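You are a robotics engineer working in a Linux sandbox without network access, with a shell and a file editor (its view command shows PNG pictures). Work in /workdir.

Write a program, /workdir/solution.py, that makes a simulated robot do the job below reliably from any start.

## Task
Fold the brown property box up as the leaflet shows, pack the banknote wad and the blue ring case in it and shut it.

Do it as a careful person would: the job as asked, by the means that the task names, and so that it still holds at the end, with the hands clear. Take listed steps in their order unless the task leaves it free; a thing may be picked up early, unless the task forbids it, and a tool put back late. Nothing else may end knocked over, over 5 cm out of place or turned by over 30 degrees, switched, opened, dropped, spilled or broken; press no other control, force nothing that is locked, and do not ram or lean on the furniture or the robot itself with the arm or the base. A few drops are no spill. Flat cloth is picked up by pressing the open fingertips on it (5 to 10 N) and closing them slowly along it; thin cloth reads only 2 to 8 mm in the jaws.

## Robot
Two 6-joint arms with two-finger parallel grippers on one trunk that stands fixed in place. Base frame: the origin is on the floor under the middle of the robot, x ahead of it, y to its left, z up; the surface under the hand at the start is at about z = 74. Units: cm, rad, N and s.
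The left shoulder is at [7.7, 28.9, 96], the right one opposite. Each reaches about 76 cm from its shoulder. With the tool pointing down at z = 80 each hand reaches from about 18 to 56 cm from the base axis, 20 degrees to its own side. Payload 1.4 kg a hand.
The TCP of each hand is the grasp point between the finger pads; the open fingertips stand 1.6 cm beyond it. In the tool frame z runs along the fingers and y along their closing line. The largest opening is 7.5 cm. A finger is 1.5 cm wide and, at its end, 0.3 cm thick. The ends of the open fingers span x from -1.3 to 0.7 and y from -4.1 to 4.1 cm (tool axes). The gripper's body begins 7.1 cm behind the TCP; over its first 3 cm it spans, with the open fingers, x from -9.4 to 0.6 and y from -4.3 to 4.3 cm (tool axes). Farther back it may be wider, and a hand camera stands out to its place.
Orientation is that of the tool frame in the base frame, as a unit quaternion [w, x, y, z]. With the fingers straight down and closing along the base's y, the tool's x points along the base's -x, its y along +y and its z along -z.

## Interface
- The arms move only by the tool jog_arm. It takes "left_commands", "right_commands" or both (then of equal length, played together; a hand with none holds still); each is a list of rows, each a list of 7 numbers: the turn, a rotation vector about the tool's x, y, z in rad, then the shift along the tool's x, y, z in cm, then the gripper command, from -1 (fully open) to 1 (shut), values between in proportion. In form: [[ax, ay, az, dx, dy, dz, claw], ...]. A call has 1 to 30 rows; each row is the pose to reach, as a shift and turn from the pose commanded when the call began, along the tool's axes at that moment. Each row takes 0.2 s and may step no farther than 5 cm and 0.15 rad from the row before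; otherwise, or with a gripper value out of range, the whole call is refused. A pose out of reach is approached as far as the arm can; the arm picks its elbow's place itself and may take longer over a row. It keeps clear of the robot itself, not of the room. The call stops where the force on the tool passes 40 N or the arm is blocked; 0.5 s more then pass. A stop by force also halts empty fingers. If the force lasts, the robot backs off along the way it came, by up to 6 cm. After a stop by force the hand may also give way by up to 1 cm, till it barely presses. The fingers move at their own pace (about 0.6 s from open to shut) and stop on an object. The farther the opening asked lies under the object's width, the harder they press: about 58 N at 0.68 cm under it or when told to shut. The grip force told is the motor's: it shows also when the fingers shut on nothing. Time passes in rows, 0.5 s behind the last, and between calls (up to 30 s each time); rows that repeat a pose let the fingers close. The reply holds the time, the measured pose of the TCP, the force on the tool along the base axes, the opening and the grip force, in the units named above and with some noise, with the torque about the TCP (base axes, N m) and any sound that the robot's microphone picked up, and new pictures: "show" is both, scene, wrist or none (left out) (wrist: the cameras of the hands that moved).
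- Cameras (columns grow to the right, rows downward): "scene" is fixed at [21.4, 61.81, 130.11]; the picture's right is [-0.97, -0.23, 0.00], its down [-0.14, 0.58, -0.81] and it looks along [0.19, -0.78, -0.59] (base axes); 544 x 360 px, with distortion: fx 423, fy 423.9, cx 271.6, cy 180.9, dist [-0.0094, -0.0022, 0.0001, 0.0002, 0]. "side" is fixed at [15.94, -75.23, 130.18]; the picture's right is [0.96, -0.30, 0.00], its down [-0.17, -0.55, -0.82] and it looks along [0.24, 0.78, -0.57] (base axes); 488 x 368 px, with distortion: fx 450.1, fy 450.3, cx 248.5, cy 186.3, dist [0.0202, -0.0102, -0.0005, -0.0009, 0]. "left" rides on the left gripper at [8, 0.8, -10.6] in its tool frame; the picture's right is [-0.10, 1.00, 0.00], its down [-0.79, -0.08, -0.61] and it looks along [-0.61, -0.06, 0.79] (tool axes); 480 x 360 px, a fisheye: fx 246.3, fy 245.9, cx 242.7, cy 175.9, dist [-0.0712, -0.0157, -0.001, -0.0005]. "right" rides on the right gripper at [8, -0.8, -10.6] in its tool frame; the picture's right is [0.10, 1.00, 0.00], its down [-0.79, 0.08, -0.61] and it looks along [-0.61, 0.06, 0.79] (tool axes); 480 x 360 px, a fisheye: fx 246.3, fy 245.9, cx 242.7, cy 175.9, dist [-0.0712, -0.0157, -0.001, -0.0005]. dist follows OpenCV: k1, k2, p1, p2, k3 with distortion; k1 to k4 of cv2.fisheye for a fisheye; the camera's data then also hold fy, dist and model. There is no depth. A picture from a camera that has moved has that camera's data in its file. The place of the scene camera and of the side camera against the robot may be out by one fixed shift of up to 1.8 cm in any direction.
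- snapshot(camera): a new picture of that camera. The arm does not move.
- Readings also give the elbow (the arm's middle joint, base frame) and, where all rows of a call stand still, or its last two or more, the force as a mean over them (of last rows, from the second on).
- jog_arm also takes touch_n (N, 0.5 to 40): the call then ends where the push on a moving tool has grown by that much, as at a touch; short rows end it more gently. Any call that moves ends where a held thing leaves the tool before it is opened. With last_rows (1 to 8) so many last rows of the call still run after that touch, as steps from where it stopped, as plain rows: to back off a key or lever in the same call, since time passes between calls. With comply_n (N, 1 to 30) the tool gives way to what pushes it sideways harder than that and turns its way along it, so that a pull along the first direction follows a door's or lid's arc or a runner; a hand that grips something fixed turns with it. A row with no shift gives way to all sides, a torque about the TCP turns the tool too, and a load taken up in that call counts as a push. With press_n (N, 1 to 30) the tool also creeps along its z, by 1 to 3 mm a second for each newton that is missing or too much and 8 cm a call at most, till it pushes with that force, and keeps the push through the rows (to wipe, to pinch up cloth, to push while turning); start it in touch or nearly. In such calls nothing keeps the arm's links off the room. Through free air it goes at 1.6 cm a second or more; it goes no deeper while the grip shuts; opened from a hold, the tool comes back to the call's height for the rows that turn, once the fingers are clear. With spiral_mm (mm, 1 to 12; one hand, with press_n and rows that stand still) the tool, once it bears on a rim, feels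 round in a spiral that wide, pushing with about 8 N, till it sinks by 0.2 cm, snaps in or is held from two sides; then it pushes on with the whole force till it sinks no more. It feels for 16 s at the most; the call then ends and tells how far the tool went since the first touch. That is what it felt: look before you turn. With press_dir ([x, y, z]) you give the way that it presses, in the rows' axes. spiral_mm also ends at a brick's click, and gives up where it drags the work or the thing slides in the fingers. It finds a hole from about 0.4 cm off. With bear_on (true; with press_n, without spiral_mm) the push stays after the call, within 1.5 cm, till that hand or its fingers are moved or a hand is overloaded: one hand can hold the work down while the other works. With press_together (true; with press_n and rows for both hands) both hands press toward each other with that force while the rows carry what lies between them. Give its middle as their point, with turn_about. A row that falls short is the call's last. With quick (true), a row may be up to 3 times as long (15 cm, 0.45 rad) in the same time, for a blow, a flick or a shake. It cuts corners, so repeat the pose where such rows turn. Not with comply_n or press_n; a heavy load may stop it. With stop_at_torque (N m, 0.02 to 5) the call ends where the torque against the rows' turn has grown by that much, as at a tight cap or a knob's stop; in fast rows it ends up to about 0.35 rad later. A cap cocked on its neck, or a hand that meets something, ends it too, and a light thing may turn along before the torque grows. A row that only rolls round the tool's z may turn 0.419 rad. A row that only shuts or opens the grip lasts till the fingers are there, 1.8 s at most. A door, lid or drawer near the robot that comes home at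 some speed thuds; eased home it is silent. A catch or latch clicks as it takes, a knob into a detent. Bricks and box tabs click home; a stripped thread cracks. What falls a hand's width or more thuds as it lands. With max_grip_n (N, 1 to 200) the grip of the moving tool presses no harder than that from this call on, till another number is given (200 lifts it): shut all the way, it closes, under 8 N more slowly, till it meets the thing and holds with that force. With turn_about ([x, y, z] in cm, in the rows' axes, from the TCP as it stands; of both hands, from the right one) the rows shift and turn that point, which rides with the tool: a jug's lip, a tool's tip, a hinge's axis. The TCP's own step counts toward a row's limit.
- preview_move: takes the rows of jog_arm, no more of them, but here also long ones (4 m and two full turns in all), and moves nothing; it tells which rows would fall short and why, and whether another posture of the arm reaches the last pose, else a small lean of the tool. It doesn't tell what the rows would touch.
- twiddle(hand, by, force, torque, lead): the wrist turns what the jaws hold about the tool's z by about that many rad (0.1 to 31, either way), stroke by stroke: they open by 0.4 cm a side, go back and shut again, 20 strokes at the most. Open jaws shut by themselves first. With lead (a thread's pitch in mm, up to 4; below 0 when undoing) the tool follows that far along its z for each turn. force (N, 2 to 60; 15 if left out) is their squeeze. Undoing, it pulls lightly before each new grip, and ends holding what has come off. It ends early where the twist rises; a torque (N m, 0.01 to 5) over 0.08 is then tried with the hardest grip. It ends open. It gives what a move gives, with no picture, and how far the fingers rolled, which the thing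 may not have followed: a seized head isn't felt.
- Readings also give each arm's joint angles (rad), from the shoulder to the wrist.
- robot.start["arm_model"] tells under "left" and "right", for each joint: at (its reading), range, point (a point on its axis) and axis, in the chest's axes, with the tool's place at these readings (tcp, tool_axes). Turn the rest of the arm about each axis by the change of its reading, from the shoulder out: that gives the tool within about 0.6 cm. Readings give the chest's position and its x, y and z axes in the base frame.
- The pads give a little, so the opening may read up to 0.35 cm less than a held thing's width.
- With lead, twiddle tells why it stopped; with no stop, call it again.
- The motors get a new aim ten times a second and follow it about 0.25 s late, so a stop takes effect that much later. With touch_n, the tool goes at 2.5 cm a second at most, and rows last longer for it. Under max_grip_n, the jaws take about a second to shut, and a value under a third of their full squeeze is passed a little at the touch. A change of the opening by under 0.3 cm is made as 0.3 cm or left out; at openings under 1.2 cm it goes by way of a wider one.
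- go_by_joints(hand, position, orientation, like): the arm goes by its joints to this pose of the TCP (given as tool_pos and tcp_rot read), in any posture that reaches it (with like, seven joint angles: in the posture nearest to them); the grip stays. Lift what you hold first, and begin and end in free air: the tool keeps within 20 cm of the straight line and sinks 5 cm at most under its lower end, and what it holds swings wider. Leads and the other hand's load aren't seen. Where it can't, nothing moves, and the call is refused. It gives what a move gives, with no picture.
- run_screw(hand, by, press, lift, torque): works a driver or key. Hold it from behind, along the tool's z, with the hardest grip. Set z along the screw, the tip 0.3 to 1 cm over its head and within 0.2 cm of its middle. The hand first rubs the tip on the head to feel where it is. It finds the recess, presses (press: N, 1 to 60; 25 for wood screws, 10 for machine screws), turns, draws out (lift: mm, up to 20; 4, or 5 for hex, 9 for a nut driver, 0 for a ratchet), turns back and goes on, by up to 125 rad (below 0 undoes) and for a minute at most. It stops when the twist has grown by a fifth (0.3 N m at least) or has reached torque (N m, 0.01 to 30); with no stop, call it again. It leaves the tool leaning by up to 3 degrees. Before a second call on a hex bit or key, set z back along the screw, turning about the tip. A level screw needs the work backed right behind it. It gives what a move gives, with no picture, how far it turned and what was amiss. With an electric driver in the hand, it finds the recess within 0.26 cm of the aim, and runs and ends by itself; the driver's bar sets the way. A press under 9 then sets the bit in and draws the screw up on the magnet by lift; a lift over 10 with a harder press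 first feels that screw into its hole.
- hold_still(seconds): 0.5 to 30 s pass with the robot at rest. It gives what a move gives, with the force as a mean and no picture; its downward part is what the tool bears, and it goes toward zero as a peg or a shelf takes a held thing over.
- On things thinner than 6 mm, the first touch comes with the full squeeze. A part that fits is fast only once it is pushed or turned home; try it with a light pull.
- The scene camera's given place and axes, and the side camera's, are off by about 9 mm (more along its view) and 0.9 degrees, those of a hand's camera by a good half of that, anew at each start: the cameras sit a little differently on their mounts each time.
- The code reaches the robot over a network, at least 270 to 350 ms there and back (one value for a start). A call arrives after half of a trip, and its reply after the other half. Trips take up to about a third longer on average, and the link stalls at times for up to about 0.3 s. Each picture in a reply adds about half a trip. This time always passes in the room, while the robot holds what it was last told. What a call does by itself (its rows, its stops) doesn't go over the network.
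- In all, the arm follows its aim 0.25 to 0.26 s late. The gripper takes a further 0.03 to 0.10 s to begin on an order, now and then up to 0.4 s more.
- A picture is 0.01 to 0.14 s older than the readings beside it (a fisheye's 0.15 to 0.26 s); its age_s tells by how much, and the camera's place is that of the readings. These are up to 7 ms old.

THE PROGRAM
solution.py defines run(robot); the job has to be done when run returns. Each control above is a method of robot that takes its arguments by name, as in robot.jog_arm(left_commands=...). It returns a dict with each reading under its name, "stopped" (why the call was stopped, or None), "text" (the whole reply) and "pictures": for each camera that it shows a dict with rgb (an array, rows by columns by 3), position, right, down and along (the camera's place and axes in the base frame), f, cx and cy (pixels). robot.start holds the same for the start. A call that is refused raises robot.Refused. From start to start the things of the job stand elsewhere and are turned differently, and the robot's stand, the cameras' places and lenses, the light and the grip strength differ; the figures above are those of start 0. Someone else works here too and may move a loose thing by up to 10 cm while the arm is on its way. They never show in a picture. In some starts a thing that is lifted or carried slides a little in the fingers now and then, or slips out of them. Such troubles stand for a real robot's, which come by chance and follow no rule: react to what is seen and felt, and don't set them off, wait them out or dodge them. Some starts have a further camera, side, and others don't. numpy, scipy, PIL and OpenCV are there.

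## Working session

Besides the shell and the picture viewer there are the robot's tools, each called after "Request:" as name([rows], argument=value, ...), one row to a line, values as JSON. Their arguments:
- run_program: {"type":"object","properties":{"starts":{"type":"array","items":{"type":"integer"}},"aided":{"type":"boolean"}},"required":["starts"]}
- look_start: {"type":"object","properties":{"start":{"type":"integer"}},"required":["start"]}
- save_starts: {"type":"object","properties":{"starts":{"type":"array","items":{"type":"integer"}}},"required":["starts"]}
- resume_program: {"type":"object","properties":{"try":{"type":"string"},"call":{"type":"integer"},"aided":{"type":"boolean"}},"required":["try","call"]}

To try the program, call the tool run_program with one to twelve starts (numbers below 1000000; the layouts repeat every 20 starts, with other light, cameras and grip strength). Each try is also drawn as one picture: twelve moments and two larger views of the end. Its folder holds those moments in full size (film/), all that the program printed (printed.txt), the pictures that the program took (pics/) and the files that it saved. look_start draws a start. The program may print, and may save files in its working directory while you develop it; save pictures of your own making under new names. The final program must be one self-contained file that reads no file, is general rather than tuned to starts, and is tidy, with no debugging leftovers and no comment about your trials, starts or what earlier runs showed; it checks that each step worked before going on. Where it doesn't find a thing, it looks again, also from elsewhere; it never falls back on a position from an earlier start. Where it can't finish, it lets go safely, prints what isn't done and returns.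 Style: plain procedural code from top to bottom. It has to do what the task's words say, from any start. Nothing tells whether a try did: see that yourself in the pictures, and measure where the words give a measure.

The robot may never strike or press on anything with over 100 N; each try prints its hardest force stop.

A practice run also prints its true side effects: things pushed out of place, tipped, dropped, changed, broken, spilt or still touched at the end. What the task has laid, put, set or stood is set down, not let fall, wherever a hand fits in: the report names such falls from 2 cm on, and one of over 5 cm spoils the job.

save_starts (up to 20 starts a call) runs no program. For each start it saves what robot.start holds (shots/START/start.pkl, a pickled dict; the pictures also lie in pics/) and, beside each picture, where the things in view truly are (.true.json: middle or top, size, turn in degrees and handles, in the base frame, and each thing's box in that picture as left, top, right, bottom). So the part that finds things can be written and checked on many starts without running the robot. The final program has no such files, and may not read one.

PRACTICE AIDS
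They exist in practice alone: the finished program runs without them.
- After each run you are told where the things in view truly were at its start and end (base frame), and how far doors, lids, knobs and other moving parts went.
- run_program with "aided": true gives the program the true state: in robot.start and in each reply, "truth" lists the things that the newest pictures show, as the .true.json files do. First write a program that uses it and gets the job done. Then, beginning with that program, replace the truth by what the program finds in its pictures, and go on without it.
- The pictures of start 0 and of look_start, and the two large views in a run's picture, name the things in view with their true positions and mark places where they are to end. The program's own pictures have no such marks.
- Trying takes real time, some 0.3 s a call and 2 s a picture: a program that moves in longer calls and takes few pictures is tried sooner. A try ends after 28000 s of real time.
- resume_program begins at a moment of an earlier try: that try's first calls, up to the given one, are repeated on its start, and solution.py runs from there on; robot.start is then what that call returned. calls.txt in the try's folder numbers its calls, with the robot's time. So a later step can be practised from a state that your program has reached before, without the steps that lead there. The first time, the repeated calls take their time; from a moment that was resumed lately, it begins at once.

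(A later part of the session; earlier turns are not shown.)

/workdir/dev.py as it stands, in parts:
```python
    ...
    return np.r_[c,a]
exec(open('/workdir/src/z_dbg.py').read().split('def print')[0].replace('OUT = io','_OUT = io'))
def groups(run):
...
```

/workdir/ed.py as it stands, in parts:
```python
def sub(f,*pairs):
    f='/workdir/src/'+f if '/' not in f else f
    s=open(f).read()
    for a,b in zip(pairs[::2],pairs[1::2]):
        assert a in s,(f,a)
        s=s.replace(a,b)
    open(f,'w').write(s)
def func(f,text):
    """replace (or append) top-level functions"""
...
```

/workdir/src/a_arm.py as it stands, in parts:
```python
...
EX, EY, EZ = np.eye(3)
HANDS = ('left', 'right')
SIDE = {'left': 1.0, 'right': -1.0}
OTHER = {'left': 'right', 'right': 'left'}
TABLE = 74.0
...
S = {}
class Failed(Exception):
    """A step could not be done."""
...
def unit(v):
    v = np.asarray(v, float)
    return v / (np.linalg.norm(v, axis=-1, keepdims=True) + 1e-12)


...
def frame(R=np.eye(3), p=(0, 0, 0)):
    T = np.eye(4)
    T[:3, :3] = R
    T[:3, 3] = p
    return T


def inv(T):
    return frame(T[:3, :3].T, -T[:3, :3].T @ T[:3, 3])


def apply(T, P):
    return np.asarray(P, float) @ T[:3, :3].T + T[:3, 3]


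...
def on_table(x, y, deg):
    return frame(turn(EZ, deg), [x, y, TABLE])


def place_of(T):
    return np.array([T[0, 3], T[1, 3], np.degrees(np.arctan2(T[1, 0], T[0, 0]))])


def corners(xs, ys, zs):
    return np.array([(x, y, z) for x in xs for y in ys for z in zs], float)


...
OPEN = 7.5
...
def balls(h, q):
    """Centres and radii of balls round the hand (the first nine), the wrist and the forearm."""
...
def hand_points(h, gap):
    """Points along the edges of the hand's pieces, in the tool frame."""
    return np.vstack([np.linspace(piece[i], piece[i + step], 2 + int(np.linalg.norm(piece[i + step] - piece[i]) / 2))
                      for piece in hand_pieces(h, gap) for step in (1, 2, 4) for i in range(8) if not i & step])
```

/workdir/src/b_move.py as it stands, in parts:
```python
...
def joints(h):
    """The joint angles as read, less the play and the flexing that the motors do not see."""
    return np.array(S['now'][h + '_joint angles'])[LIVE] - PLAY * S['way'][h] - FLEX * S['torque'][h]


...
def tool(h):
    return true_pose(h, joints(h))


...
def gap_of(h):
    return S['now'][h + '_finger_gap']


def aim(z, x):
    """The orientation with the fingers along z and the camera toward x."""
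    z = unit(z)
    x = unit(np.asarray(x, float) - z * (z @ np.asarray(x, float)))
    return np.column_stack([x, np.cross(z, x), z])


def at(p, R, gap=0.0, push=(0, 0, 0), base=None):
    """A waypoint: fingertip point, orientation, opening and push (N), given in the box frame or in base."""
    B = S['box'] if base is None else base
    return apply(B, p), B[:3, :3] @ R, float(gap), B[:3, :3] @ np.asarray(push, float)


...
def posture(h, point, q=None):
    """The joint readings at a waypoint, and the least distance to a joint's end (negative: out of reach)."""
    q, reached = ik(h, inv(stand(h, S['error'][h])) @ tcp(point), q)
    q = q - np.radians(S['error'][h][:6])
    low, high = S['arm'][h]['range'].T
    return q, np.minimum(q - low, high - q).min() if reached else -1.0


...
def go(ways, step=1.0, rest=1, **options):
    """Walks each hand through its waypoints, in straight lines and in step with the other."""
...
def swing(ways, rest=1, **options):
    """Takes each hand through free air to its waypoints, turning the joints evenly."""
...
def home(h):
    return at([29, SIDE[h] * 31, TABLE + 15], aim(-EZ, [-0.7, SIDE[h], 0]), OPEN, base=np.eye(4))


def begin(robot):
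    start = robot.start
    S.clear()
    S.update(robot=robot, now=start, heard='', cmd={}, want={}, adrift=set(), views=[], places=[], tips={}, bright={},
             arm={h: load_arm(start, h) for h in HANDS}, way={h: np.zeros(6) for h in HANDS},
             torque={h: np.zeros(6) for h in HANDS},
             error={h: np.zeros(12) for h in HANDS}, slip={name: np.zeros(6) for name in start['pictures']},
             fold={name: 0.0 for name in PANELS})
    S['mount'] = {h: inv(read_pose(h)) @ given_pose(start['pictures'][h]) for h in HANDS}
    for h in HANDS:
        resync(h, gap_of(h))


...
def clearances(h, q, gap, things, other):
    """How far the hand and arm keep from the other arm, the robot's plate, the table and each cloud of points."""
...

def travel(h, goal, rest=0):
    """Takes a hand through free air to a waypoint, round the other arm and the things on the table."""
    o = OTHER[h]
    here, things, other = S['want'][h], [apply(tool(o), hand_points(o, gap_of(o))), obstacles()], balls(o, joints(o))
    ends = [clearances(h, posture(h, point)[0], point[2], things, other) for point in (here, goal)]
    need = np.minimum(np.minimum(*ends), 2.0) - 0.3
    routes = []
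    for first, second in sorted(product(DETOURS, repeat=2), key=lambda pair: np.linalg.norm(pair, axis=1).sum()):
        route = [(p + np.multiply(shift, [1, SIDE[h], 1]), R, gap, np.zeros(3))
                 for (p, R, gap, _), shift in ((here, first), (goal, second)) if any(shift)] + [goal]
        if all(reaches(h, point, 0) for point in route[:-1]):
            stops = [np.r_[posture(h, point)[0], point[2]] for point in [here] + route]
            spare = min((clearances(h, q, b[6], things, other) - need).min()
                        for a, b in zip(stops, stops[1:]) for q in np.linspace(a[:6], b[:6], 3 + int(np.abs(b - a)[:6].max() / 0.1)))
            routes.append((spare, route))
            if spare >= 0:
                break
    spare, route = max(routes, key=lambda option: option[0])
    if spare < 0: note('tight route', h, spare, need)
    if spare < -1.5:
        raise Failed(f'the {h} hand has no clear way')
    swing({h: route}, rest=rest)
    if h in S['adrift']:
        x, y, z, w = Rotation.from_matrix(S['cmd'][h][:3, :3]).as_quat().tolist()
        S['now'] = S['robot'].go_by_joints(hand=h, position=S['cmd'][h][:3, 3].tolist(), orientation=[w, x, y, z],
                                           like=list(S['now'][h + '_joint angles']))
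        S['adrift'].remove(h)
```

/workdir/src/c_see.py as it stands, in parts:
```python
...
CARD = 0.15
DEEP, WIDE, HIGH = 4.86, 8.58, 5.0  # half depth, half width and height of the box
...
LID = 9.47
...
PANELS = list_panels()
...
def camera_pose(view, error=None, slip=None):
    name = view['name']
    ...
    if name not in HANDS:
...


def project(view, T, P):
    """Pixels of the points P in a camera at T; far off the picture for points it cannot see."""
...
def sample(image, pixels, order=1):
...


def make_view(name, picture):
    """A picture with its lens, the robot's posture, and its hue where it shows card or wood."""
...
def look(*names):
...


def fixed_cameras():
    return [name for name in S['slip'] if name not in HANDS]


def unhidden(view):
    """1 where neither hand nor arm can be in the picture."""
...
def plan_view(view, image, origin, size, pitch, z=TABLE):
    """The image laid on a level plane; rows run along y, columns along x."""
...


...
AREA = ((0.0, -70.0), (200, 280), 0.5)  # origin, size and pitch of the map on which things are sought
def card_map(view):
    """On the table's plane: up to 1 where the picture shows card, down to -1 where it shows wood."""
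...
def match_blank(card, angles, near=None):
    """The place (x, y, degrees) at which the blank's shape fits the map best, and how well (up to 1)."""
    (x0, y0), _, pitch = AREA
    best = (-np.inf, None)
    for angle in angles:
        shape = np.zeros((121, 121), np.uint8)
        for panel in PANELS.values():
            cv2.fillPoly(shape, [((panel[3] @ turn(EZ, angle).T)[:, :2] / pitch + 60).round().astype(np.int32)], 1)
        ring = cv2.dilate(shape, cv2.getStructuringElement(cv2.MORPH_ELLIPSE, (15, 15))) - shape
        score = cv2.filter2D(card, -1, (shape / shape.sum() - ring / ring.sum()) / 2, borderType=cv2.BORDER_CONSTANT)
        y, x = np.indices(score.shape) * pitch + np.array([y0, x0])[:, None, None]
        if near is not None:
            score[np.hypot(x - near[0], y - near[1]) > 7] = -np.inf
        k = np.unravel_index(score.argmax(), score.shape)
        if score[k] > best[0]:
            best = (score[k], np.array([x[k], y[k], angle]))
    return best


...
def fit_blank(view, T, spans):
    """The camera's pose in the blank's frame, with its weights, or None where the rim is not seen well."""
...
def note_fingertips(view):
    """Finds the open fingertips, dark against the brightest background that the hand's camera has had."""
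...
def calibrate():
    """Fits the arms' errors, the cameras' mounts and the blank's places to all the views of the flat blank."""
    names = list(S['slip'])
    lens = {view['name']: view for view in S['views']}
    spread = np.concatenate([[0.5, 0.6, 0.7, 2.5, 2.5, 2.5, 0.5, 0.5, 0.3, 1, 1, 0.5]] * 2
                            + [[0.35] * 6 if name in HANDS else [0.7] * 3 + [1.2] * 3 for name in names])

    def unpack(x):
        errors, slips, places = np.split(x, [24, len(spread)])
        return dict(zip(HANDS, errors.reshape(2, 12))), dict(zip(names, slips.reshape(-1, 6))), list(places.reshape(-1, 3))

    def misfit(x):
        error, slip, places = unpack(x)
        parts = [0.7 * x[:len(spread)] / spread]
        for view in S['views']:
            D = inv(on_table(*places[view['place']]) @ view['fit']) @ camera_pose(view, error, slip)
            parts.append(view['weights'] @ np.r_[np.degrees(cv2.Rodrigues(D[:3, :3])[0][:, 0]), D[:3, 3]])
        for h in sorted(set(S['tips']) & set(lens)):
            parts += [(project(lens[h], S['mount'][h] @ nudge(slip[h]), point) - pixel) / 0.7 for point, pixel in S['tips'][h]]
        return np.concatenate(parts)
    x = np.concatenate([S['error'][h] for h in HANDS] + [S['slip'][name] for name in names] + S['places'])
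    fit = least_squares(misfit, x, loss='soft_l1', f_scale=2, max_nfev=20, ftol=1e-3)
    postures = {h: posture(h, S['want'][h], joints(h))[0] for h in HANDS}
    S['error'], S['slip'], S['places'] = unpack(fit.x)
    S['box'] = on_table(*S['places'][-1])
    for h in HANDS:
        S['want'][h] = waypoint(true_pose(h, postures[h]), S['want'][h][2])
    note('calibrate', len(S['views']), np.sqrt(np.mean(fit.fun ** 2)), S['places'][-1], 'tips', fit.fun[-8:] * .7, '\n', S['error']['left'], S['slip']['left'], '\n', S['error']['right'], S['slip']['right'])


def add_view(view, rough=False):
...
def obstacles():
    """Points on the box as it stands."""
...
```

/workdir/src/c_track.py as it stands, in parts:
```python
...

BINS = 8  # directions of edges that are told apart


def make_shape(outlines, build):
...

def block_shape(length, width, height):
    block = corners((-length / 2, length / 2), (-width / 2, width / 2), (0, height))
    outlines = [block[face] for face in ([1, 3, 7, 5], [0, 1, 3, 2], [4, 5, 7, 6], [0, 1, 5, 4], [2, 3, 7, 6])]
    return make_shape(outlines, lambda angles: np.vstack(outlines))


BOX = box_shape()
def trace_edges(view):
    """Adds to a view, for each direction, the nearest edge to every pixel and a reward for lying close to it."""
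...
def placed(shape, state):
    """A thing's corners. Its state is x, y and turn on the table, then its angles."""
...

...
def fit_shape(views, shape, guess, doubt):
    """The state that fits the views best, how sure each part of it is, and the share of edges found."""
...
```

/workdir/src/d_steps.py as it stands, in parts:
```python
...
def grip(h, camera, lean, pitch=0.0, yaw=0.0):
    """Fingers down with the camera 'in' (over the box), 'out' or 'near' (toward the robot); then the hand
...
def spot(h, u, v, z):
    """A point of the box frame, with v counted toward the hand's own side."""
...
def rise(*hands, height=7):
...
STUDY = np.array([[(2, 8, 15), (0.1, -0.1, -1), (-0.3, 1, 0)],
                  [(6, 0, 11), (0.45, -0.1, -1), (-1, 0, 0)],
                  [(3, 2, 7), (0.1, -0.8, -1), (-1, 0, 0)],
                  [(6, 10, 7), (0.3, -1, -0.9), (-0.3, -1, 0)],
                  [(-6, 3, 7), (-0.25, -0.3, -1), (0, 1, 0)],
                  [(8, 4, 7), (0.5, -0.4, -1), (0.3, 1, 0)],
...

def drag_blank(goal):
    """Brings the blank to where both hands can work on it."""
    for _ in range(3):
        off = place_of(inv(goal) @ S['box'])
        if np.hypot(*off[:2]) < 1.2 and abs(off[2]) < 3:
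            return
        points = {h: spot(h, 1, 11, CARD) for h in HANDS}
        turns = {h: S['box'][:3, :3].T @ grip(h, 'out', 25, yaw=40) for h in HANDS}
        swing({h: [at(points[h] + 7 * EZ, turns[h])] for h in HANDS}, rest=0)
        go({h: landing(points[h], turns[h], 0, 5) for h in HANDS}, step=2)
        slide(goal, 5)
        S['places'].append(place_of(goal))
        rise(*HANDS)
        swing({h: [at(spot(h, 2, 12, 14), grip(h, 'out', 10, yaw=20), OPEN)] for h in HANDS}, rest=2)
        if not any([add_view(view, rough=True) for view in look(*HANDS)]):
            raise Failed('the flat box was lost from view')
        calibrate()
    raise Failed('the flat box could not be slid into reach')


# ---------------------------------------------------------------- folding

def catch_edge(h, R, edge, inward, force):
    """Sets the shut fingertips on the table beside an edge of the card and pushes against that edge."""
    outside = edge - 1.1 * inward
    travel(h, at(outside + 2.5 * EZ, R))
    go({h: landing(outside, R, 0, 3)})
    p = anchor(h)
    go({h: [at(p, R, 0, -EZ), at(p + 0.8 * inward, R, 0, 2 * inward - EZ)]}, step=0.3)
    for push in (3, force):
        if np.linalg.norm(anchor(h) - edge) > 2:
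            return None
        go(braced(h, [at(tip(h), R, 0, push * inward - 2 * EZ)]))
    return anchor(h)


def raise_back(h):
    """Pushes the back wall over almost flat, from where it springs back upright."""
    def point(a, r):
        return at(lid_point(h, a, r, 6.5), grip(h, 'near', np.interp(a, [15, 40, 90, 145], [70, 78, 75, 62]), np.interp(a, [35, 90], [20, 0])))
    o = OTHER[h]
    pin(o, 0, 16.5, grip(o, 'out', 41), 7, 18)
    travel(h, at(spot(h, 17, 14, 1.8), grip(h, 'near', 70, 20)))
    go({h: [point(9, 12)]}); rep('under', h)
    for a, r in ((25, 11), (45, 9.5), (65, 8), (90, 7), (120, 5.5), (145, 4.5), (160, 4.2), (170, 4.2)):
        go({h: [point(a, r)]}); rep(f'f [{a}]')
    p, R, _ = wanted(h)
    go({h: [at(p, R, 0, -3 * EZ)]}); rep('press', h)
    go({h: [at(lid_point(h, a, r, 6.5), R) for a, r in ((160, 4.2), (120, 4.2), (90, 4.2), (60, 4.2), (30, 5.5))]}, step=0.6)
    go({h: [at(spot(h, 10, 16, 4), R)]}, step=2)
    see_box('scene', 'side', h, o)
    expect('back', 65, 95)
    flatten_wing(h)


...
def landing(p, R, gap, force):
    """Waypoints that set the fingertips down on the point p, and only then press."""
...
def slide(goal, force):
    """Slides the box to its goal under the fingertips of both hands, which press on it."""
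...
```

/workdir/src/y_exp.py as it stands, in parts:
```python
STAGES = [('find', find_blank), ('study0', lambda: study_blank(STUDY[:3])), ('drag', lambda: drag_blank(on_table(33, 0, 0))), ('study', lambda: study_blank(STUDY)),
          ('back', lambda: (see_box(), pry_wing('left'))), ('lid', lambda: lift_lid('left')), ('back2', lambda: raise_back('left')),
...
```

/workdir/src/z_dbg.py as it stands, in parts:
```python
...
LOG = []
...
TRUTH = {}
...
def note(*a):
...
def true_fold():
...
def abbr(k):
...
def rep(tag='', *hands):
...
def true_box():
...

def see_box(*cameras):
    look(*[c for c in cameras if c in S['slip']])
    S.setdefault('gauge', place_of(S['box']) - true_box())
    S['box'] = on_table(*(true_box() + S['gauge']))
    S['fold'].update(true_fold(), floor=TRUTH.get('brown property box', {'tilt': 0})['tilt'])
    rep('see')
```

View /workdir/m.png

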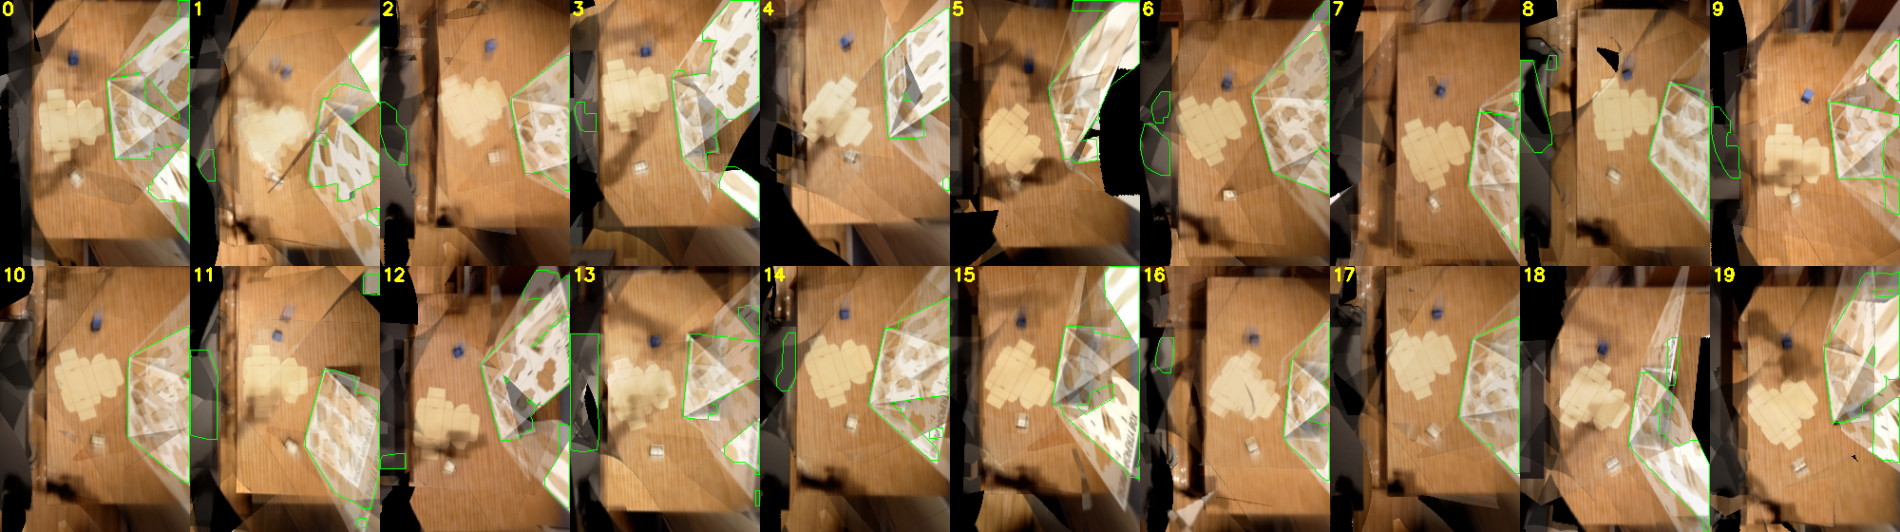

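```bash
cd /workdir && cat > src/c_u_items.py <<'E'
def box_state():
    return np.r_[place_of(S['box']), [S['fold'][name] for name in PANELS]]


def viewpoint(h, k):
    """The k-th place from which a hand's camera has the box in view."""
    way = unit(np.multiply(VIEWS[k], [1, SIDE[h], 1]))
    p = S['box'][:3, 3] + [2, 0, 4] - 16 * way
    return at([max(p[0], 29), p[1], p[2]], aim(way, [-1, -0.4 * SIDE[h], 0]), OPEN, base=np.eye(4))


def see_box(free, folds=None, moved=0.6):
    """Measures the box's place and folds, looking with the free hands from place after place until it is sure.
    folds gives the expected angle of each crease that was worked on, and how far that may be off."""
    guess, doubt = box_state(), np.r_[moved, moved, 4 * moved, [3.5 if abs(S['fold'][name]) > 10 else 1.2 for name in PANELS]]
    doubt[3] = 0.3
    changed = [3 + list(PANELS).index(name) for name in folds or {}]
    for i, expected in zip(changed, (folds or {}).values()):
        guess[i], doubt[i] = expected
    views = []
    for k in range(len(VIEWS)):
        for h in free:
            travel(h, viewpoint(h, k), rest=2)
        views += [trace_edges(view) for view in look(*(free if k else S['slip']))]
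        state, spread, share = fit_shape(views, BOX, guess, doubt)
        state, share = judge(views, guess, doubt, state, spread, share)  # dev
        if share > 0.72 - 0.06 * k and (spread[changed] < 5 + 2 * k).all():
            S['box'], S['fold'] = on_table(*state[:3]), dict(zip(PANELS, state[3:]))
            return
        doubt[:3] = np.maximum(doubt[:3], [4.5, 4.5, 12])
    raise Failed('the box was lost from view')


# ---------------------------------------------------------------- the things to pack, and the leaflet

WAD, CASE = 'banknote wad', 'ring case'
ITEMS = {WAD: (5.2, 6.6, 1.8), CASE: (4.6, 4.6, 2.4)}
SHAPES = {WAD: block_shape(*ITEMS[WAD], 0), CASE: block_shape(*ITEMS[CASE], 0.15)}


def beside_box(view):
    """1 where the picture shows neither the robot nor the box."""
    mask = unhidden(view)
    pixels = project(view, camera_pose(view), placed(BOX, box_state()))
    for face in BOX['faces']:
        cv2.fillConvexPoly(mask, pixels[face].round().astype(np.int32), 0)
    return mask


def map_points(mask):
    (x0, y0), _, pitch = AREA
    return np.argwhere(mask)[:, ::-1] * pitch + [x0, y0]


def coloured(view, name):
    """Where a picture has an item's colour."""
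    red, green, blue = np.moveaxis(view['rgb'], -1, 0)
    return blue > 1.3 * red + 5 if name == CASE else (green > 0.78 * red) & (blue < 1.02 * red) & (green > 25)


def find_leaflet(views):
    """Notes the part of the table that the leaflet stands on or hides: a large white area behind the box."""
    votes = np.zeros((2,) + AREA[1][::-1], np.float32)
    for view in views:
        red, green, blue = np.moveaxis(view['rgb'], -1, 0)
        free = beside_box(view)
        white = coloured(view, WAD) & (blue > 0.75 * red) & (green > 0.8 * np.average(green, weights=view['warm'] + 1e-6))
        sheet = (plan_view(view, white * free, *AREA, TABLE + 0.5) > 0.5).astype(np.uint8)
        outlines, sheet = cv2.findContours(sheet, cv2.RETR_EXTERNAL, cv2.CHAIN_APPROX_SIMPLE)[0], 0 * sheet
        for outline in outlines:
            if cv2.contourArea(outline) * AREA[2] ** 2 > 80:
                cv2.fillConvexPoly(sheet, cv2.convexHull(outline), 1)
        votes += [sheet, plan_view(view, view['warm'] * free, *AREA, TABLE + 0.5) * (1 - sheet)]
    points = map_points(cv2.morphologyEx((votes[0] > votes[1]).astype(np.uint8), cv2.MORPH_OPEN, np.ones((9, 9))))
    S['leaflet'] = np.vstack([points[points[:, 0] > S['box'][0, 3] + 10], [200, 0]])


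def off_leaflet(P):
    return cdist(np.atleast_2d(P)[:, :2], S['leaflet']).min()


def patches(views, name):
    """Places where a patch of an item's colour and size lies on the wood, the likeliest first."""
    votes = np.zeros((3,) + AREA[1][::-1], np.float32)
    for view in views:
        tinted, free = coloured(view, name), beside_box(view)
        votes += [plan_view(view, image * free, *AREA, TABLE + ITEMS[name][2]) for image in (tinted, view['warm'] * ~tinted, 1)]
    radius = AREA[2] * np.hypot(*np.mgrid[-15:16, -15:16])
    disc, ring = ([cv2.filter2D(vote, -1, kernel / kernel.sum()) for vote in votes] for kernel in (radius < 2.3, abs(radius - 6) < 1))
    score = disc[0] / (disc[2] + 0.3) * (ring[1] / (ring[2] + 0.1)) ** 2
    peaks = (score == cv2.dilate(score, np.ones((17, 17)))) & (score > 0.15)
    return [p for p in map_points(peaks)[np.argsort(-score[peaks])] if 18 < p[0] < 75 and off_leaflet(p) > 1.5][:3]


def fit_item(views, name, near):
    """An item's place, where its edges and its colour are seen near a point; else None."""
    place, _, share = fit_shape(views, SHAPES[name], np.r_[near[:2], 0], np.array([0.8, 0.8, 90]))
    top = apply(on_table(*place), corners(*[np.linspace(-1.8, 1.8, 5)] * 2, ITEMS[name][2:]))
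    tint = max(sample(coloured(view, name) * view['free'], project(view, view['pose'], top), 0).mean() for view in views)
    note('item', name, near, place, share, tint, item_error(name, place))
    return place if share > 0.5 and tint > 0.6 else None


def find_item(name, views):
    """Seeks an item on the table: in the views given, then from one place after another."""
    for k in range(len(SURVEY) + 1):
        views = [trace_edges(view) for view in (survey(k - 1) if k else views)]
        for near in patches(views, name):
            place = fit_item(views, name, near)
            if place is not None:
                S['items'][name] = place
                return
    raise Failed(f'the {name} was not found')


def surroundings():
    """Points on the items that lie on the table, and on the leaflet, which leans back."""
    foot = S['leaflet'][np.unique(S['leaflet'][:, 1], return_index=True)[1][::4]]
    return np.vstack([np.c_[foot + [0.4 * z, 0], np.full(len(foot), TABLE + z)] for z in range(0, 30, 4)]
                     + [placed(SHAPES[name], place) for name, place in S['items'].items()])


E
cat > _e.py <<'E'
from ed import *
sub('c_track.py',"""def block_shape(length, width, height):
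    block = corners((-length / 2, length / 2), (-width / 2, width / 2), (0, height))""",
"""def block_shape(length, width, height, rounding):
    block = corners(*[(-1, 1)] * 3) * (np.array([length, width, height]) / 2 - rounding) + height / 2 * EZ""",
"BINS = 8  # directions of edges that are told apart\n",
"BINS = 8  # directions of edges that are told apart\nVIEWS = [(0.45, -0.6, -0.65), (0.25, -0.4, -0.9), (0.3, -0.85, -0.45)]  # ways in which the left hand looks at the box\n")
func('c_see.py','''
def add_view(view, tolerance=2.0):
    """Fits the flat blank in a view and keeps the result for calibrate(). Farther off than the tolerance, it has moved."""
    place = S['places'][-1]
    spans = np.maximum(3, (1.0 if view['name'] in HANDS else 0.5) * np.array([24, 16, 10, 6, 4, 3]))
    if view['name'] in HANDS and view['gaps'][view['name']] > OPEN - 0.1:
        note_fingertips(view)
    fit = tolerance <= 2 and fit_blank(view, inv(on_table(*place)) @ camera_pose(view), spans)
    if not fit:
        rough = match_blank(card_map(view), place[2] + np.arange(-36, 37, 3), place)[1]
        fit = fit_blank(view, inv(on_table(*rough)) @ camera_pose(view), spans)
    if not fit:
        return False
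    seen = camera_pose(view) @ inv(fit[0])
    if abs(seen[2, 3] - TABLE) > tolerance + 1:
        return False
    if np.linalg.norm(place_of(inv(seen) @ on_table(*place)) * [1, 1, 0.25]) > tolerance:
        note('BLANK MOVED', place, place_of(seen))
        S['places'].append(place_of(seen))
        S['box'] = on_table(*place_of(seen))
    kept = {key: value for key, value in view.items() if key not in ('rgb', 'hue', 'warm')}
    S['views'].append(dict(kept, fit=fit[0], weights=fit[1], place=len(S['places']) - 1))
    return True

def survey(k):
    """Pictures of the table from all cameras, with the hands at the k-th place to look from."""
    x, y, pitch, yaw = SURVEY[k]
    points = {h: at([x, SIDE[h] * y, TABLE + 22], grip(h, 'near', 0, pitch, yaw), OPEN, base=np.eye(4)) for h in HANDS}
    if 'leaflet' in S:
        for h in HANDS:
            travel(h, points[h], rest=2)
    else:
        swing({h: [points[h]] for h in HANDS}, rest=2)
    return look(*S['slip'])

def find_blank():
    """Looks over the table from several places until the blank is found. Gives the views."""
    views = [make_view(name, picture) for name, picture in S['now']['pictures'].items()] + survey(0)
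    for k in range(1, len(SURVEY)):
        views += survey(k)
        cards = np.array([card_map(view) for view in views])
        score, place = match_blank(cards.sum(0) / np.maximum((cards != 0).sum(0), 1).astype(np.float32), range(-180, 180, 5))
        note('blank', score, place)
        S['places'], S['views'] = [place], []
        if score > 0.3 and sum([add_view(view, 9) for view in views]) >= 3:
            calibrate()
            return views
    raise Failed('the flat box was not found')

def study_blank(poses):
    """Views the flat blank from several poses of each hand and calibrates on them."""
    for h in HANDS:
        mirror = np.array([1, SIDE[h], 1])
        travel(OTHER[h], home(OTHER[h]))
        for p, z, x in poses:
            point = at(p * mirror, aim(z * mirror, x * mirror), OPEN, base=frame(p=S['box'][:3, 3]))
            if roomy(h, point):
                travel(h, point, rest=2)
                seen = add_view(look(h)[0])
                if not seen: note('study failed', h, p)
    calibrate()
''')
sub('c_see.py',"y - near[1]) > 7]","y - near[1]) > 12]","""def fixed_cameras():
    return [name for name in S['slip'] if name not in HANDS]


""","", ", 'tips', fit.fun[-8:] * .7, '\\n', S['error']['left'], S['slip']['left'], '\\n', S['error']['right'], S['slip']['right'])",", {h: len(t) for h, t in S['tips'].items()})")
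sub('b_move.py',"tips={}, bright={},","tips={}, bright={}, items={},",
"""    o = OTHER[h]
    here, things, other = S['want'][h], [apply(tool(o), hand_points(o, gap_of(o))), obstacles()], balls(o, joints(o))
""","""    here, (things, other) = S['want'][h], in_the_way(OTHER[h])
""","""def travel(h""",'''def in_the_way(h):
    """Clouds of points on a hand, the box and its surroundings, and balls round that hand's arm."""
    return [apply(tool(h), hand_points(h, gap_of(h))), obstacles(), surroundings()], balls(h, joints(h))


def roomy(h, point):
    """Whether a hand reaches a waypoint and is clear there of the robot's plate and the things round the box."""
    q, room = posture(h, point)
    return room > 0.04 and clearances(h, q, point[2], *in_the_way(OTHER[h]))[[1, 5]].min() > 1


def travel(h''')
func('d_steps.py','''
def drag_blank(goal):
    """Brings the blank to where both hands can work on it."""
    for _ in range(4):
        off = place_of(inv(goal) @ S['box'])
        if np.hypot(*off[:2]) < 1.2 and abs(off[2]) < 3:
            return
        points = {h: spot(h, 1, 11, CARD) for h in HANDS}
        turns = {h: S['box'][:3, :3].T @ grip(h, 'out', 25, yaw=40) for h in HANDS}
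        swing({h: [at(points[h] + 7 * EZ, turns[h])] for h in HANDS}, rest=0)
        go({h: landing(points[h], turns[h], 0, 5) for h in HANDS}, step=2)
        slide(goal, 5)
        S['places'].append(place_of(goal))
        rise(*HANDS)
        swing({h: [at(spot(h, 2, 12, 14), grip(h, 'out', 10, yaw=20), OPEN)] for h in HANDS}, rest=2)
        if not any([add_view(view, 15) for view in look(*HANDS)]) and not any([add_view(view, 15) for view in survey(1)]):
            raise Failed('the flat box was lost from view')
        calibrate()
    raise Failed('the flat box could not be slid into reach')

def plan_places():
    """Chooses where the box is worked on: within reach, well on the table and, while its lid is down, off the leaflet."""
    x = S['places'][0][0]
    swept = np.r_[[(DEEP + HIGH + LID + 4.5, v, 0) for v in range(-7, 27, 3)], [(17.4, -12, 0)]]
    S['work'] = on_table(np.clip(x - 6, 38, 44), 0, 0)
    for back, y in sorted(product(np.arange(0, 10, 0.5), (0, 3, 6, 8)), key=lambda shift: shift[0] + 0.3 * shift[1]):
        S['flat'] = on_table(np.clip(x - 9, 36, 40) - back, y, 0)
        if off_leaflet(apply(S['flat'], swept)) > 2.2 and (back < 3 or y >= 6):
            break
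    note('places', place_of(S['flat']), place_of(S['work']))

def best_grasp(name, pitches, widest):
    """The hand, place, orientation and width by which an item is taken most easily."""
    x, y, yaw = S['items'][name]
    h = 'left' if y > 0 else 'right'
    options = []
    for k, pitch in product(range(4), pitches):
        base, R, width = on_table(x, y, yaw + 90 * (k + 1)), grip(h, 'near', 0, pitch), ITEMS[name][k % 2]
        (q, low), (_, high) = (posture(h, at(z * EZ, R, base=base)) for z in (GRASP, HOVER))
        if width <= widest and min(low, high) > 0.1 and clearances(h, q, OPEN, *in_the_way(OTHER[h]))[1] > 1:
            options.append((min(low, high) + 0.3 * base[0, 0] - width, (h, base, R, width)))
    if not options:
        raise Failed(f'the {name} is out of reach')
    return max(options, key=lambda option: option[0])[1]

def pick(name, pitches=(33,), widest=6):
    """Takes an item by its sides and lifts it a little. Gives the hand, its orientation and the width held."""
    for _ in range(7):
        h, base, R, width = best_grasp(name, pitches, widest)
        travel(h, at(HOVER * EZ, R, OPEN, base=base), rest=2)
        views = look(h)
        place = fit_item([trace_edges(views[0])], name, S['items'][name])
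        if place is None:
            find_item(name, views)
            continue
        S['items'][name] = place
        again = best_grasp(name, pitches, widest)
        if again[0] != h or np.linalg.norm(place_of(inv(base) @ again[1]) * [1, 1, 0.1]) > 2:
            continue
        _, base, R, width = again
        go({h: [at(z * EZ, R, OPEN, base=base) for z in (HOVER - 1.5, GRASP)]})
        go({h: [at(GRASP * EZ, R, 0, base=base)]}, rest=5, max_grip_n=20); rep('grip', h)
        if holds(h, width):
            go({h: [at((GRASP + 1.2) * EZ, R, 0, base=base)]})
            return h, R, width
        go({h: [at(z * EZ, R, OPEN, base=base) for z in (GRASP, HOVER)]}, step=2, max_grip_n=200)
    raise Failed(f'the {name} could not be picked up')

def holds(h, width):
    return abs(gap_of(h) - width) < 0.7

def set_down(h, base, R, height):
    """Lowers what the hand holds, lets go of it and rises. Tells whether it was still held."""
    go({h: [at(GRASP * EZ, R, 0, base=base)]}); rep('down', h)
    gap = gap_of(h)
    go({h: [at(GRASP * EZ, R, gap + 0.9, base=base)]}, rest=3, max_grip_n=200)
    go({h: [at(height * EZ, R, gap + 0.9, base=base)]}, step=2, rest=2)
    return gap > 3

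def park(name):
    """Sets an item aside, where the hands do not pass while they fold the box."""
    for _ in range(5):
        if abs(S['items'][name][1]) > 37.5:
            return
        h, R, width = pick(name, (0, 15, 33, 45), 7)
        goal = on_table(45, SIDE[h] * 39.5, 0 if width < 6 else -SIDE[h] * 45)
        go({h: [at((GRASP + 1.2) * EZ, R, 0, base=goal)]}, step=2)
        set_down(h, goal, R, HOVER)
        S['items'][name] = place_of(goal)
        go({h: [at((HOVER + 3) * EZ, R, OPEN, base=goal)]}, step=2, rest=2)
        find_item(name, look(h))
        travel(h, home(h))
    raise Failed(f'the {name} could not be set aside')

def lay_out():
    views = find_blank()
    study_blank(STUDY[:3])
''')
sub('d_steps.py','''def drag_blank''','''GRASP, HOVER = 0.6, 6.0  # heights of the fingertips


def drag_blank''')
func('d_steps.py','''
def lay_out():
    views = find_blank()
    find_leaflet(views)
    for name in ITEMS:
        find_item(name, views)
    study_blank(STUDY[:3])
    find_leaflet(views)
    plan_places()
''')
sub('y_exp.py',"('find', find_blank), ('study0', lambda: study_blank(STUDY[:3])), ('drag', lambda: drag_blank(on_table(33, 0, 0))),","('find', lay_out), ('park', lambda: [park(n) for n in ITEMS]), ('drag', lambda: drag_blank(S['flat'])),")
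s=open('src/z_dbg.py').read()
s=s[:s.index('def see_box')]+'''def item_error(name, place):
    t = TRUTH.get({WAD: WAD, CASE: 'blue ring case'}[name])
    m = 180 if name == WAD else 90
    return t and np.r_[place[:2] - t['centre'][:2], (place[2] - t['yaw'] + m / 2) % m - m / 2]


def judge(views, guess, doubt, state, spread, share):
    names = list(PANELS)
    shown = ' '.join(f'{abbr(n)}={state[3 + i]:.0f}~{spread[3 + i]:.0f}' for i, n in enumerate(names) if doubt[3 + i] > 4)
    true = None
    if 'brown property box' in TRUTH:
        S.setdefault('gauge', place_of(S['box']) - true_box())
        fold = {**true_fold(), 'floor': TRUTH['brown property box']['tilt']}
        true = np.r_[true_box() + S['gauge'], [fold.get(n, np.nan) for n in names]]
        e = np.nan_to_num(state - true)
        shown += f' err {e[:3]} ' + ' '.join(f'{abbr(n)}{e[3 + i]:+.0f}' for i, n in enumerate(names) if abs(e[3 + i]) > 6)
    LOG[-1]['fit'] = dict(guess=guess, doubt=doubt.copy(), state=state, true=true, count=len(views), by=sys._getframe(2).f_code.co_name)
    if true is not None and (np.hypot(*e[:2]) > 1 or abs(e[2]) > 4 or np.abs(e[3:][doubt[3:] > 4]).max(initial=0) > 14):
        state, share, shown = state - e, 1.0, shown + ' OVERRULED'
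    note(f'see q{share:.2f}', shown)
    return state, share


'''
open('src/z_dbg.py','w').write(s)
E
python3 _e.py
./build.py - back
```

```text
(no output)
```

Request:
run_program(starts=[2,5,15], aided=true)

```text
start 2: the program ran to its end; ended at 0 s after 0 calls; force stops 0; side effects: none; picture: runs/063_start2/film.png
truly, at the start (base frame, cm): brown property box middle [42.1, -11.2, 74.1], turned -115.0 degrees; banknote wad middle [58.1, 13.2, 74.9], turned 170.0 degrees; brown property box inside top [42.5, -11.4, 74.2], turned -115.0 degrees; blue ring case middle [55.9, -44.2, 75.2], turned 71.0 degrees; brown property box right inner wall middle [35.2, -26.2, 74.1], turned to -0.0 degrees (shut 90.0, open 0.0); brown property box right wall top middle [36.3, -23.8, 74.1], turned to -0.0 degrees (shut 90.0, open 0.0); brown property box right outer wall middle [37.5, -21.3, 74.1], turned to -0.0 degrees (shut 90.0, open 0.0); brown property box right front ear middle [31.2, -17.7, 74.1], turned to -0.0 degrees (shut 90.0, open 0.0); brown property box right back ear middle [44.3, -23.7, 74.1], turned to 0.0 degrees (shut 90.0, open 0.0)
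truly, at the end (base frame, cm): brown property box middle [42.1, -11.2, 74.1], turned -115.0 degrees; banknote wad middle [58.1, 13.2, 74.9], turned 170.0 degrees; brown property box inside top [42.5, -11.4, 74.2], turned -115.0 degrees; blue ring case middle [55.9, -44.2, 75.2], turned 71.0 degrees; brown property box right inner wall middle [35.2, -26.2, 74.1], turned to -0.0 degrees (shut 90.0, open 0.0); brown property box right wall top middle [36.3, -23.8, 74.1], turned to -0.0 degrees (shut 90.0, open 0.0); brown property box right outer wall middle [37.5, -21.3, 74.1], turned to -0.0 degrees (shut 90.0, open 0.0); brown property box right front ear middle [31.2, -17.7, 74.1], turned to -0.0 degrees (shut 90.0, open 0.0); brown property box right back ear middle [44.3, -23.7, 74.1], turned to 0.0 degrees (shut 90.0, open 0.0)
truly, parts that move: brown property box right inner wall turns from 90 (shut) to 0 (open) degrees: -0 at the start, -0 to -0 on the way, -0 at the end; brown property box right wall top turns from 90 (shut) to 0 (open) degrees: -0 at the start, -0 to -0 on the way, -0 at the end; brown property box right outer wall turns from 90 (shut) to 0 (open) degrees: -0 at the start, -0 to -0 on the way, -0 at the end; brown property box right front ear turns from 90 (shut) to 0 (open) degrees: -0 at the start, -0 to -0 on the way, -0 at the end; brown property box right back ear turns from 90 (shut) to 0 (open) degrees: 0 at the start, 0 to 0 on the way, 0 at the end

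start 5: the program ran to its end; ended at 0 s after 0 calls; force stops 0; side effects: none; picture: runs/063_start5/film.png
truly, at the start (base frame, cm): brown property box middle [26.4, 2.1, 74.1], turned -51.0 degrees; banknote wad middle [33.9, 26.9, 74.9], turned 117.0 degrees; brown property box inside top [26.7, 2.3, 74.2], turned -51.0 degrees; blue ring case middle [41.0, -33.2, 75.2], turned 86.0 degrees; brown property box right inner wall middle [36.8, -10.7, 74.1], turned to -0.0 degrees (shut 90.0, open 0.0); brown property box left lid wing middle [31.8, 18.8, 74.1], turned to 0.0 degrees (shut 90.0, open 0.0); brown property box right wall top middle [35.2, -8.6, 74.1], turned to -0.0 degrees (shut 90.0, open 0.0); brown property box tuck flap middle [43.1, 15.6, 74.1], turned to -0.0 degrees (shut 90.0, open 0.0); brown property box lid middle [37.8, 11.3, 74.1], turned to -0.0 degrees (shut 90.0, open 0.0); brown property box right front ear middle [27.4, -10.5, 74.1], turned to -0.0 degrees (shut 90.0, open 0.0); brown property box right outer wall middle [33.4, -6.5, 74.1], turned to -0.0 degrees (shut 90.0, open 0.0); brown property box left back ear middle [25.4, 14.7, 74.1], turned to 0.0 degrees (shut 90.0, open 0.0); brown property box back wall middle [32.1, 6.7, 74.1], turned to -0.0 degrees (shut 90.0, open 0.0); brown property box right back ear middle [38.6, -1.5, 74.1], turned to 0.0 degrees (shut 90.0, open 0.0); brown property box right lid wing middle [43.9, 3.9, 74.1], turned to 0.0 degrees (shut 90.0, open 0.0); brown property box front wall middle [20.8, -2.5, 74.1], turned to 0.0 degrees (shut 90.0, open 0.0)
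truly, at the end (base frame, cm): brown property box middle [26.4, 2.1, 74.1], turned -51.0 degrees; banknote wad middle [33.9, 26.9, 74.9], turned 117.0 degrees; brown property box inside top [26.7, 2.3, 74.2], turned -51.0 degrees; blue ring case middle [41.0, -33.2, 75.2], turned 86.0 degrees; brown property box right inner wall middle [36.8, -10.7, 74.1], turned to -0.0 degrees (shut 90.0, open 0.0); brown property box left lid wing middle [31.8, 18.8, 74.1], turned to 0.0 degrees (shut 90.0, open 0.0); brown property box right wall top middle [35.2, -8.6, 74.1], turned to -0.0 degrees (shut 90.0, open 0.0); brown property box tuck flap middle [43.1, 15.6, 74.1], turned to -0.0 degrees (shut 90.0, open 0.0); brown property box lid middle [37.8, 11.3, 74.1], turned to -0.0 degrees (shut 90.0, open 0.0); brown property box right front ear middle [27.4, -10.5, 74.1], turned to -0.0 degrees (shut 90.0, open 0.0); brown property box right outer wall middle [33.4, -6.5, 74.1], turned to -0.0 degrees (shut 90.0, open 0.0); brown property box left back ear middle [25.4, 14.7, 74.1], turned to 0.0 degrees (shut 90.0, open 0.0); brown property box back wall middle [32.1, 6.7, 74.1], turned to -0.0 degrees (shut 90.0, open 0.0); brown property box right back ear middle [38.6, -1.5, 74.1], turned to 0.0 degrees (shut 90.0, open 0.0); brown property box right lid wing middle [43.9, 3.9, 74.1], turned to 0.0 degrees (shut 90.0, open 0.0); brown property box front wall middle [20.8, -2.5, 74.1], turned to 0.0 degrees (shut 90.0, open 0.0)
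truly, parts that move: brown property box right inner wall turns from 90 (shut) to 0 (open) degrees: -0 at the start, -0 to -0 on the way, -0 at the end; brown property box left lid wing turns from 90 (shut) to 0 (open) degrees: 0 at the start, 0 to 0 on the way, 0 at the end; brown property box right wall top turns from 90 (shut) to 0 (open) degrees: -0 at the start, -0 to -0 on the way, -0 at the end; brown property box tuck flap turns from 90 (shut) to 0 (open) degrees: -0 at the start, -0 to -0 on the way, -0 at the end; brown property box lid turns from 90 (shut) to 0 (open) degrees: -0 at the start, -0 to -0 on the way, -0 at the end; brown property box right front ear turns from 90 (shut) to 0 (open) degrees: -0 at the start, -0 to -0 on the way, -0 at the end; brown property box right outer wall turns from 90 (shut) to 0 (open) degrees: -0 at the start, -0 to -0 on the way, -0 at the end; brown property box left back ear turns from 90 (shut) to 0 (open) degrees: 0 at the start, 0 to 0 on the way, 0 at the end

start 15: the program ran to its end; ended at 0 s after 0 calls; force stops 0; side effects: none; picture: runs/063_start15/film.png
truly, at the start (base frame, cm): brown property box middle [31.6, -12.9, 74.1], turned -61.0 degrees; banknote wad middle [37.9, 12.3, 74.9], turned 8.0 degrees; brown property box inside top [31.9, -12.7, 74.2], turned -61.0 degrees; blue ring case middle [36.9, -39.9, 75.2], turned 98.0 degrees; brown property box right front ear middle [30.3, -25.5, 74.1], turned to -0.0 degrees (shut 90.0, open 0.0); brown property box right inner wall middle [39.5, -27.4, 74.1], turned to -0.0 degrees (shut 90.0, open 0.0); brown property box right wall top middle [38.2, -25.1, 74.1], turned to -0.0 degrees (shut 90.0, open 0.0);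 brown property box right outer wall middle [36.9, -22.7, 74.1], turned to -0.0 degrees (shut 90.0, open 0.0); brown property box front wall middle [25.2, -16.4, 74.1], turned to 0.0 degrees (shut 90.0, open 0.0); brown property box right back ear middle [42.9, -18.6, 74.1], turned to 0.0 degrees (shut 90.0, open 0.0); brown property box back wall middle [38.1, -9.4, 74.1], turned to -0.0 degrees (shut 90.0, open 0.0); brown property box right lid wing middle [49.1, -14.3, 74.1], turned to 0.0 degrees (shut 90.0, open 0.0); brown property box left front ear middle [20.3, -7.2, 74.1], turned to -0.0 degrees (shut 90.0, open 0.0); brown property box left outer wall middle [26.3, -3.2, 74.1], turned to -0.0 degrees (shut 90.0, open 0.0); brown property box lid middle [44.4, -5.9, 74.1], turned to -0.0 degrees (shut 90.0, open 0.0); brown property box left lid wing middle [39.9, 2.5, 74.1], turned to 0.0 degrees (shut 90.0, open 0.0)
truly, at the end (base frame, cm): brown property box middle [31.6, -12.9, 74.1], turned -61.0 degrees; banknote wad middle [37.9, 12.3, 74.9], turned 8.0 degrees; brown property box inside top [31.9, -12.7, 74.2], turned -61.0 degrees; blue ring case middle [36.9, -39.9, 75.2], turned 98.0 degrees; brown property box right front ear middle [30.3, -25.5, 74.1], turned to -0.0 degrees (shut 90.0, open 0.0); brown property box right inner wall middle [39.5, -27.4, 74.1], turned to -0.0 degrees (shut 90.0, open 0.0); brown property box right wall top middle [38.2, -25.1, 74.1], turned to -0.0 degrees (shut 90.0, open 0.0); brown property box right outer wall middle [36.9, -22.7, 74.1], turned to -0.0 degrees (shut 90.0, open 0.0); brown property box front wall middle [25.2, -16.4, 74.1], turned to 0.0 degrees (shut 90.0, open 0.0); brown property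 box right back ear middle [42.9, -18.6, 74.1], turned to 0.0 degrees (shut 90.0, open 0.0); brown property box back wall middle [38.1, -9.4, 74.1], turned to -0.0 degrees (shut 90.0, open 0.0); brown property box right lid wing middle [49.1, -14.3, 74.1], turned to 0.0 degrees (shut 90.0, open 0.0); brown property box left front ear middle [20.3, -7.2, 74.1], turned to -0.0 degrees (shut 90.0, open 0.0); brown property box left outer wall middle [26.3, -3.2, 74.1], turned to -0.0 degrees (shut 90.0, open 0.0); brown property box lid middle [44.4, -5.9, 74.1], turned to -0.0 degrees (shut 90.0, open 0.0); brown property box left lid wing middle [39.9, 2.5, 74.1], turned to 0.0 degrees (shut 90.0, open 0.0)
truly, parts that move: brown property box right front ear turns from 90 (shut) to 0 (open) degrees: -0 at the start, -0 to -0 on the way, -0 at the end; brown property box right inner wall turns from 90 (shut) to 0 (open) degrees: -0 at the start, -0 to -0 on the way, -0 at the end; brown property box right wall top turns from 90 (shut) to 0 (open) degrees: -0 at the start, -0 to -0 on the way, -0 at the end; brown property box right outer wall turns from 90 (shut) to 0 (open) degrees: -0 at the start, -0 to -0 on the way, -0 at the end; brown property box front wall turns from 90 (shut) to 0 (open) degrees: 0 at the start, 0 to 0 on the way, 0 at the end; brown property box right back ear turns from 90 (shut) to 0 (open) degrees: 0 at the start, 0 to 0 on the way, 0 at the end; brown property box back wall turns from 90 (shut) to 0 (open) degrees: -0 at the start, -0 to -0 on the way, -0 at the end; brown property box right lid wing turns from 90 (shut) to 0 (open) degrees: 0 at the start, 0 to 0 on the way, 0 at the end
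```

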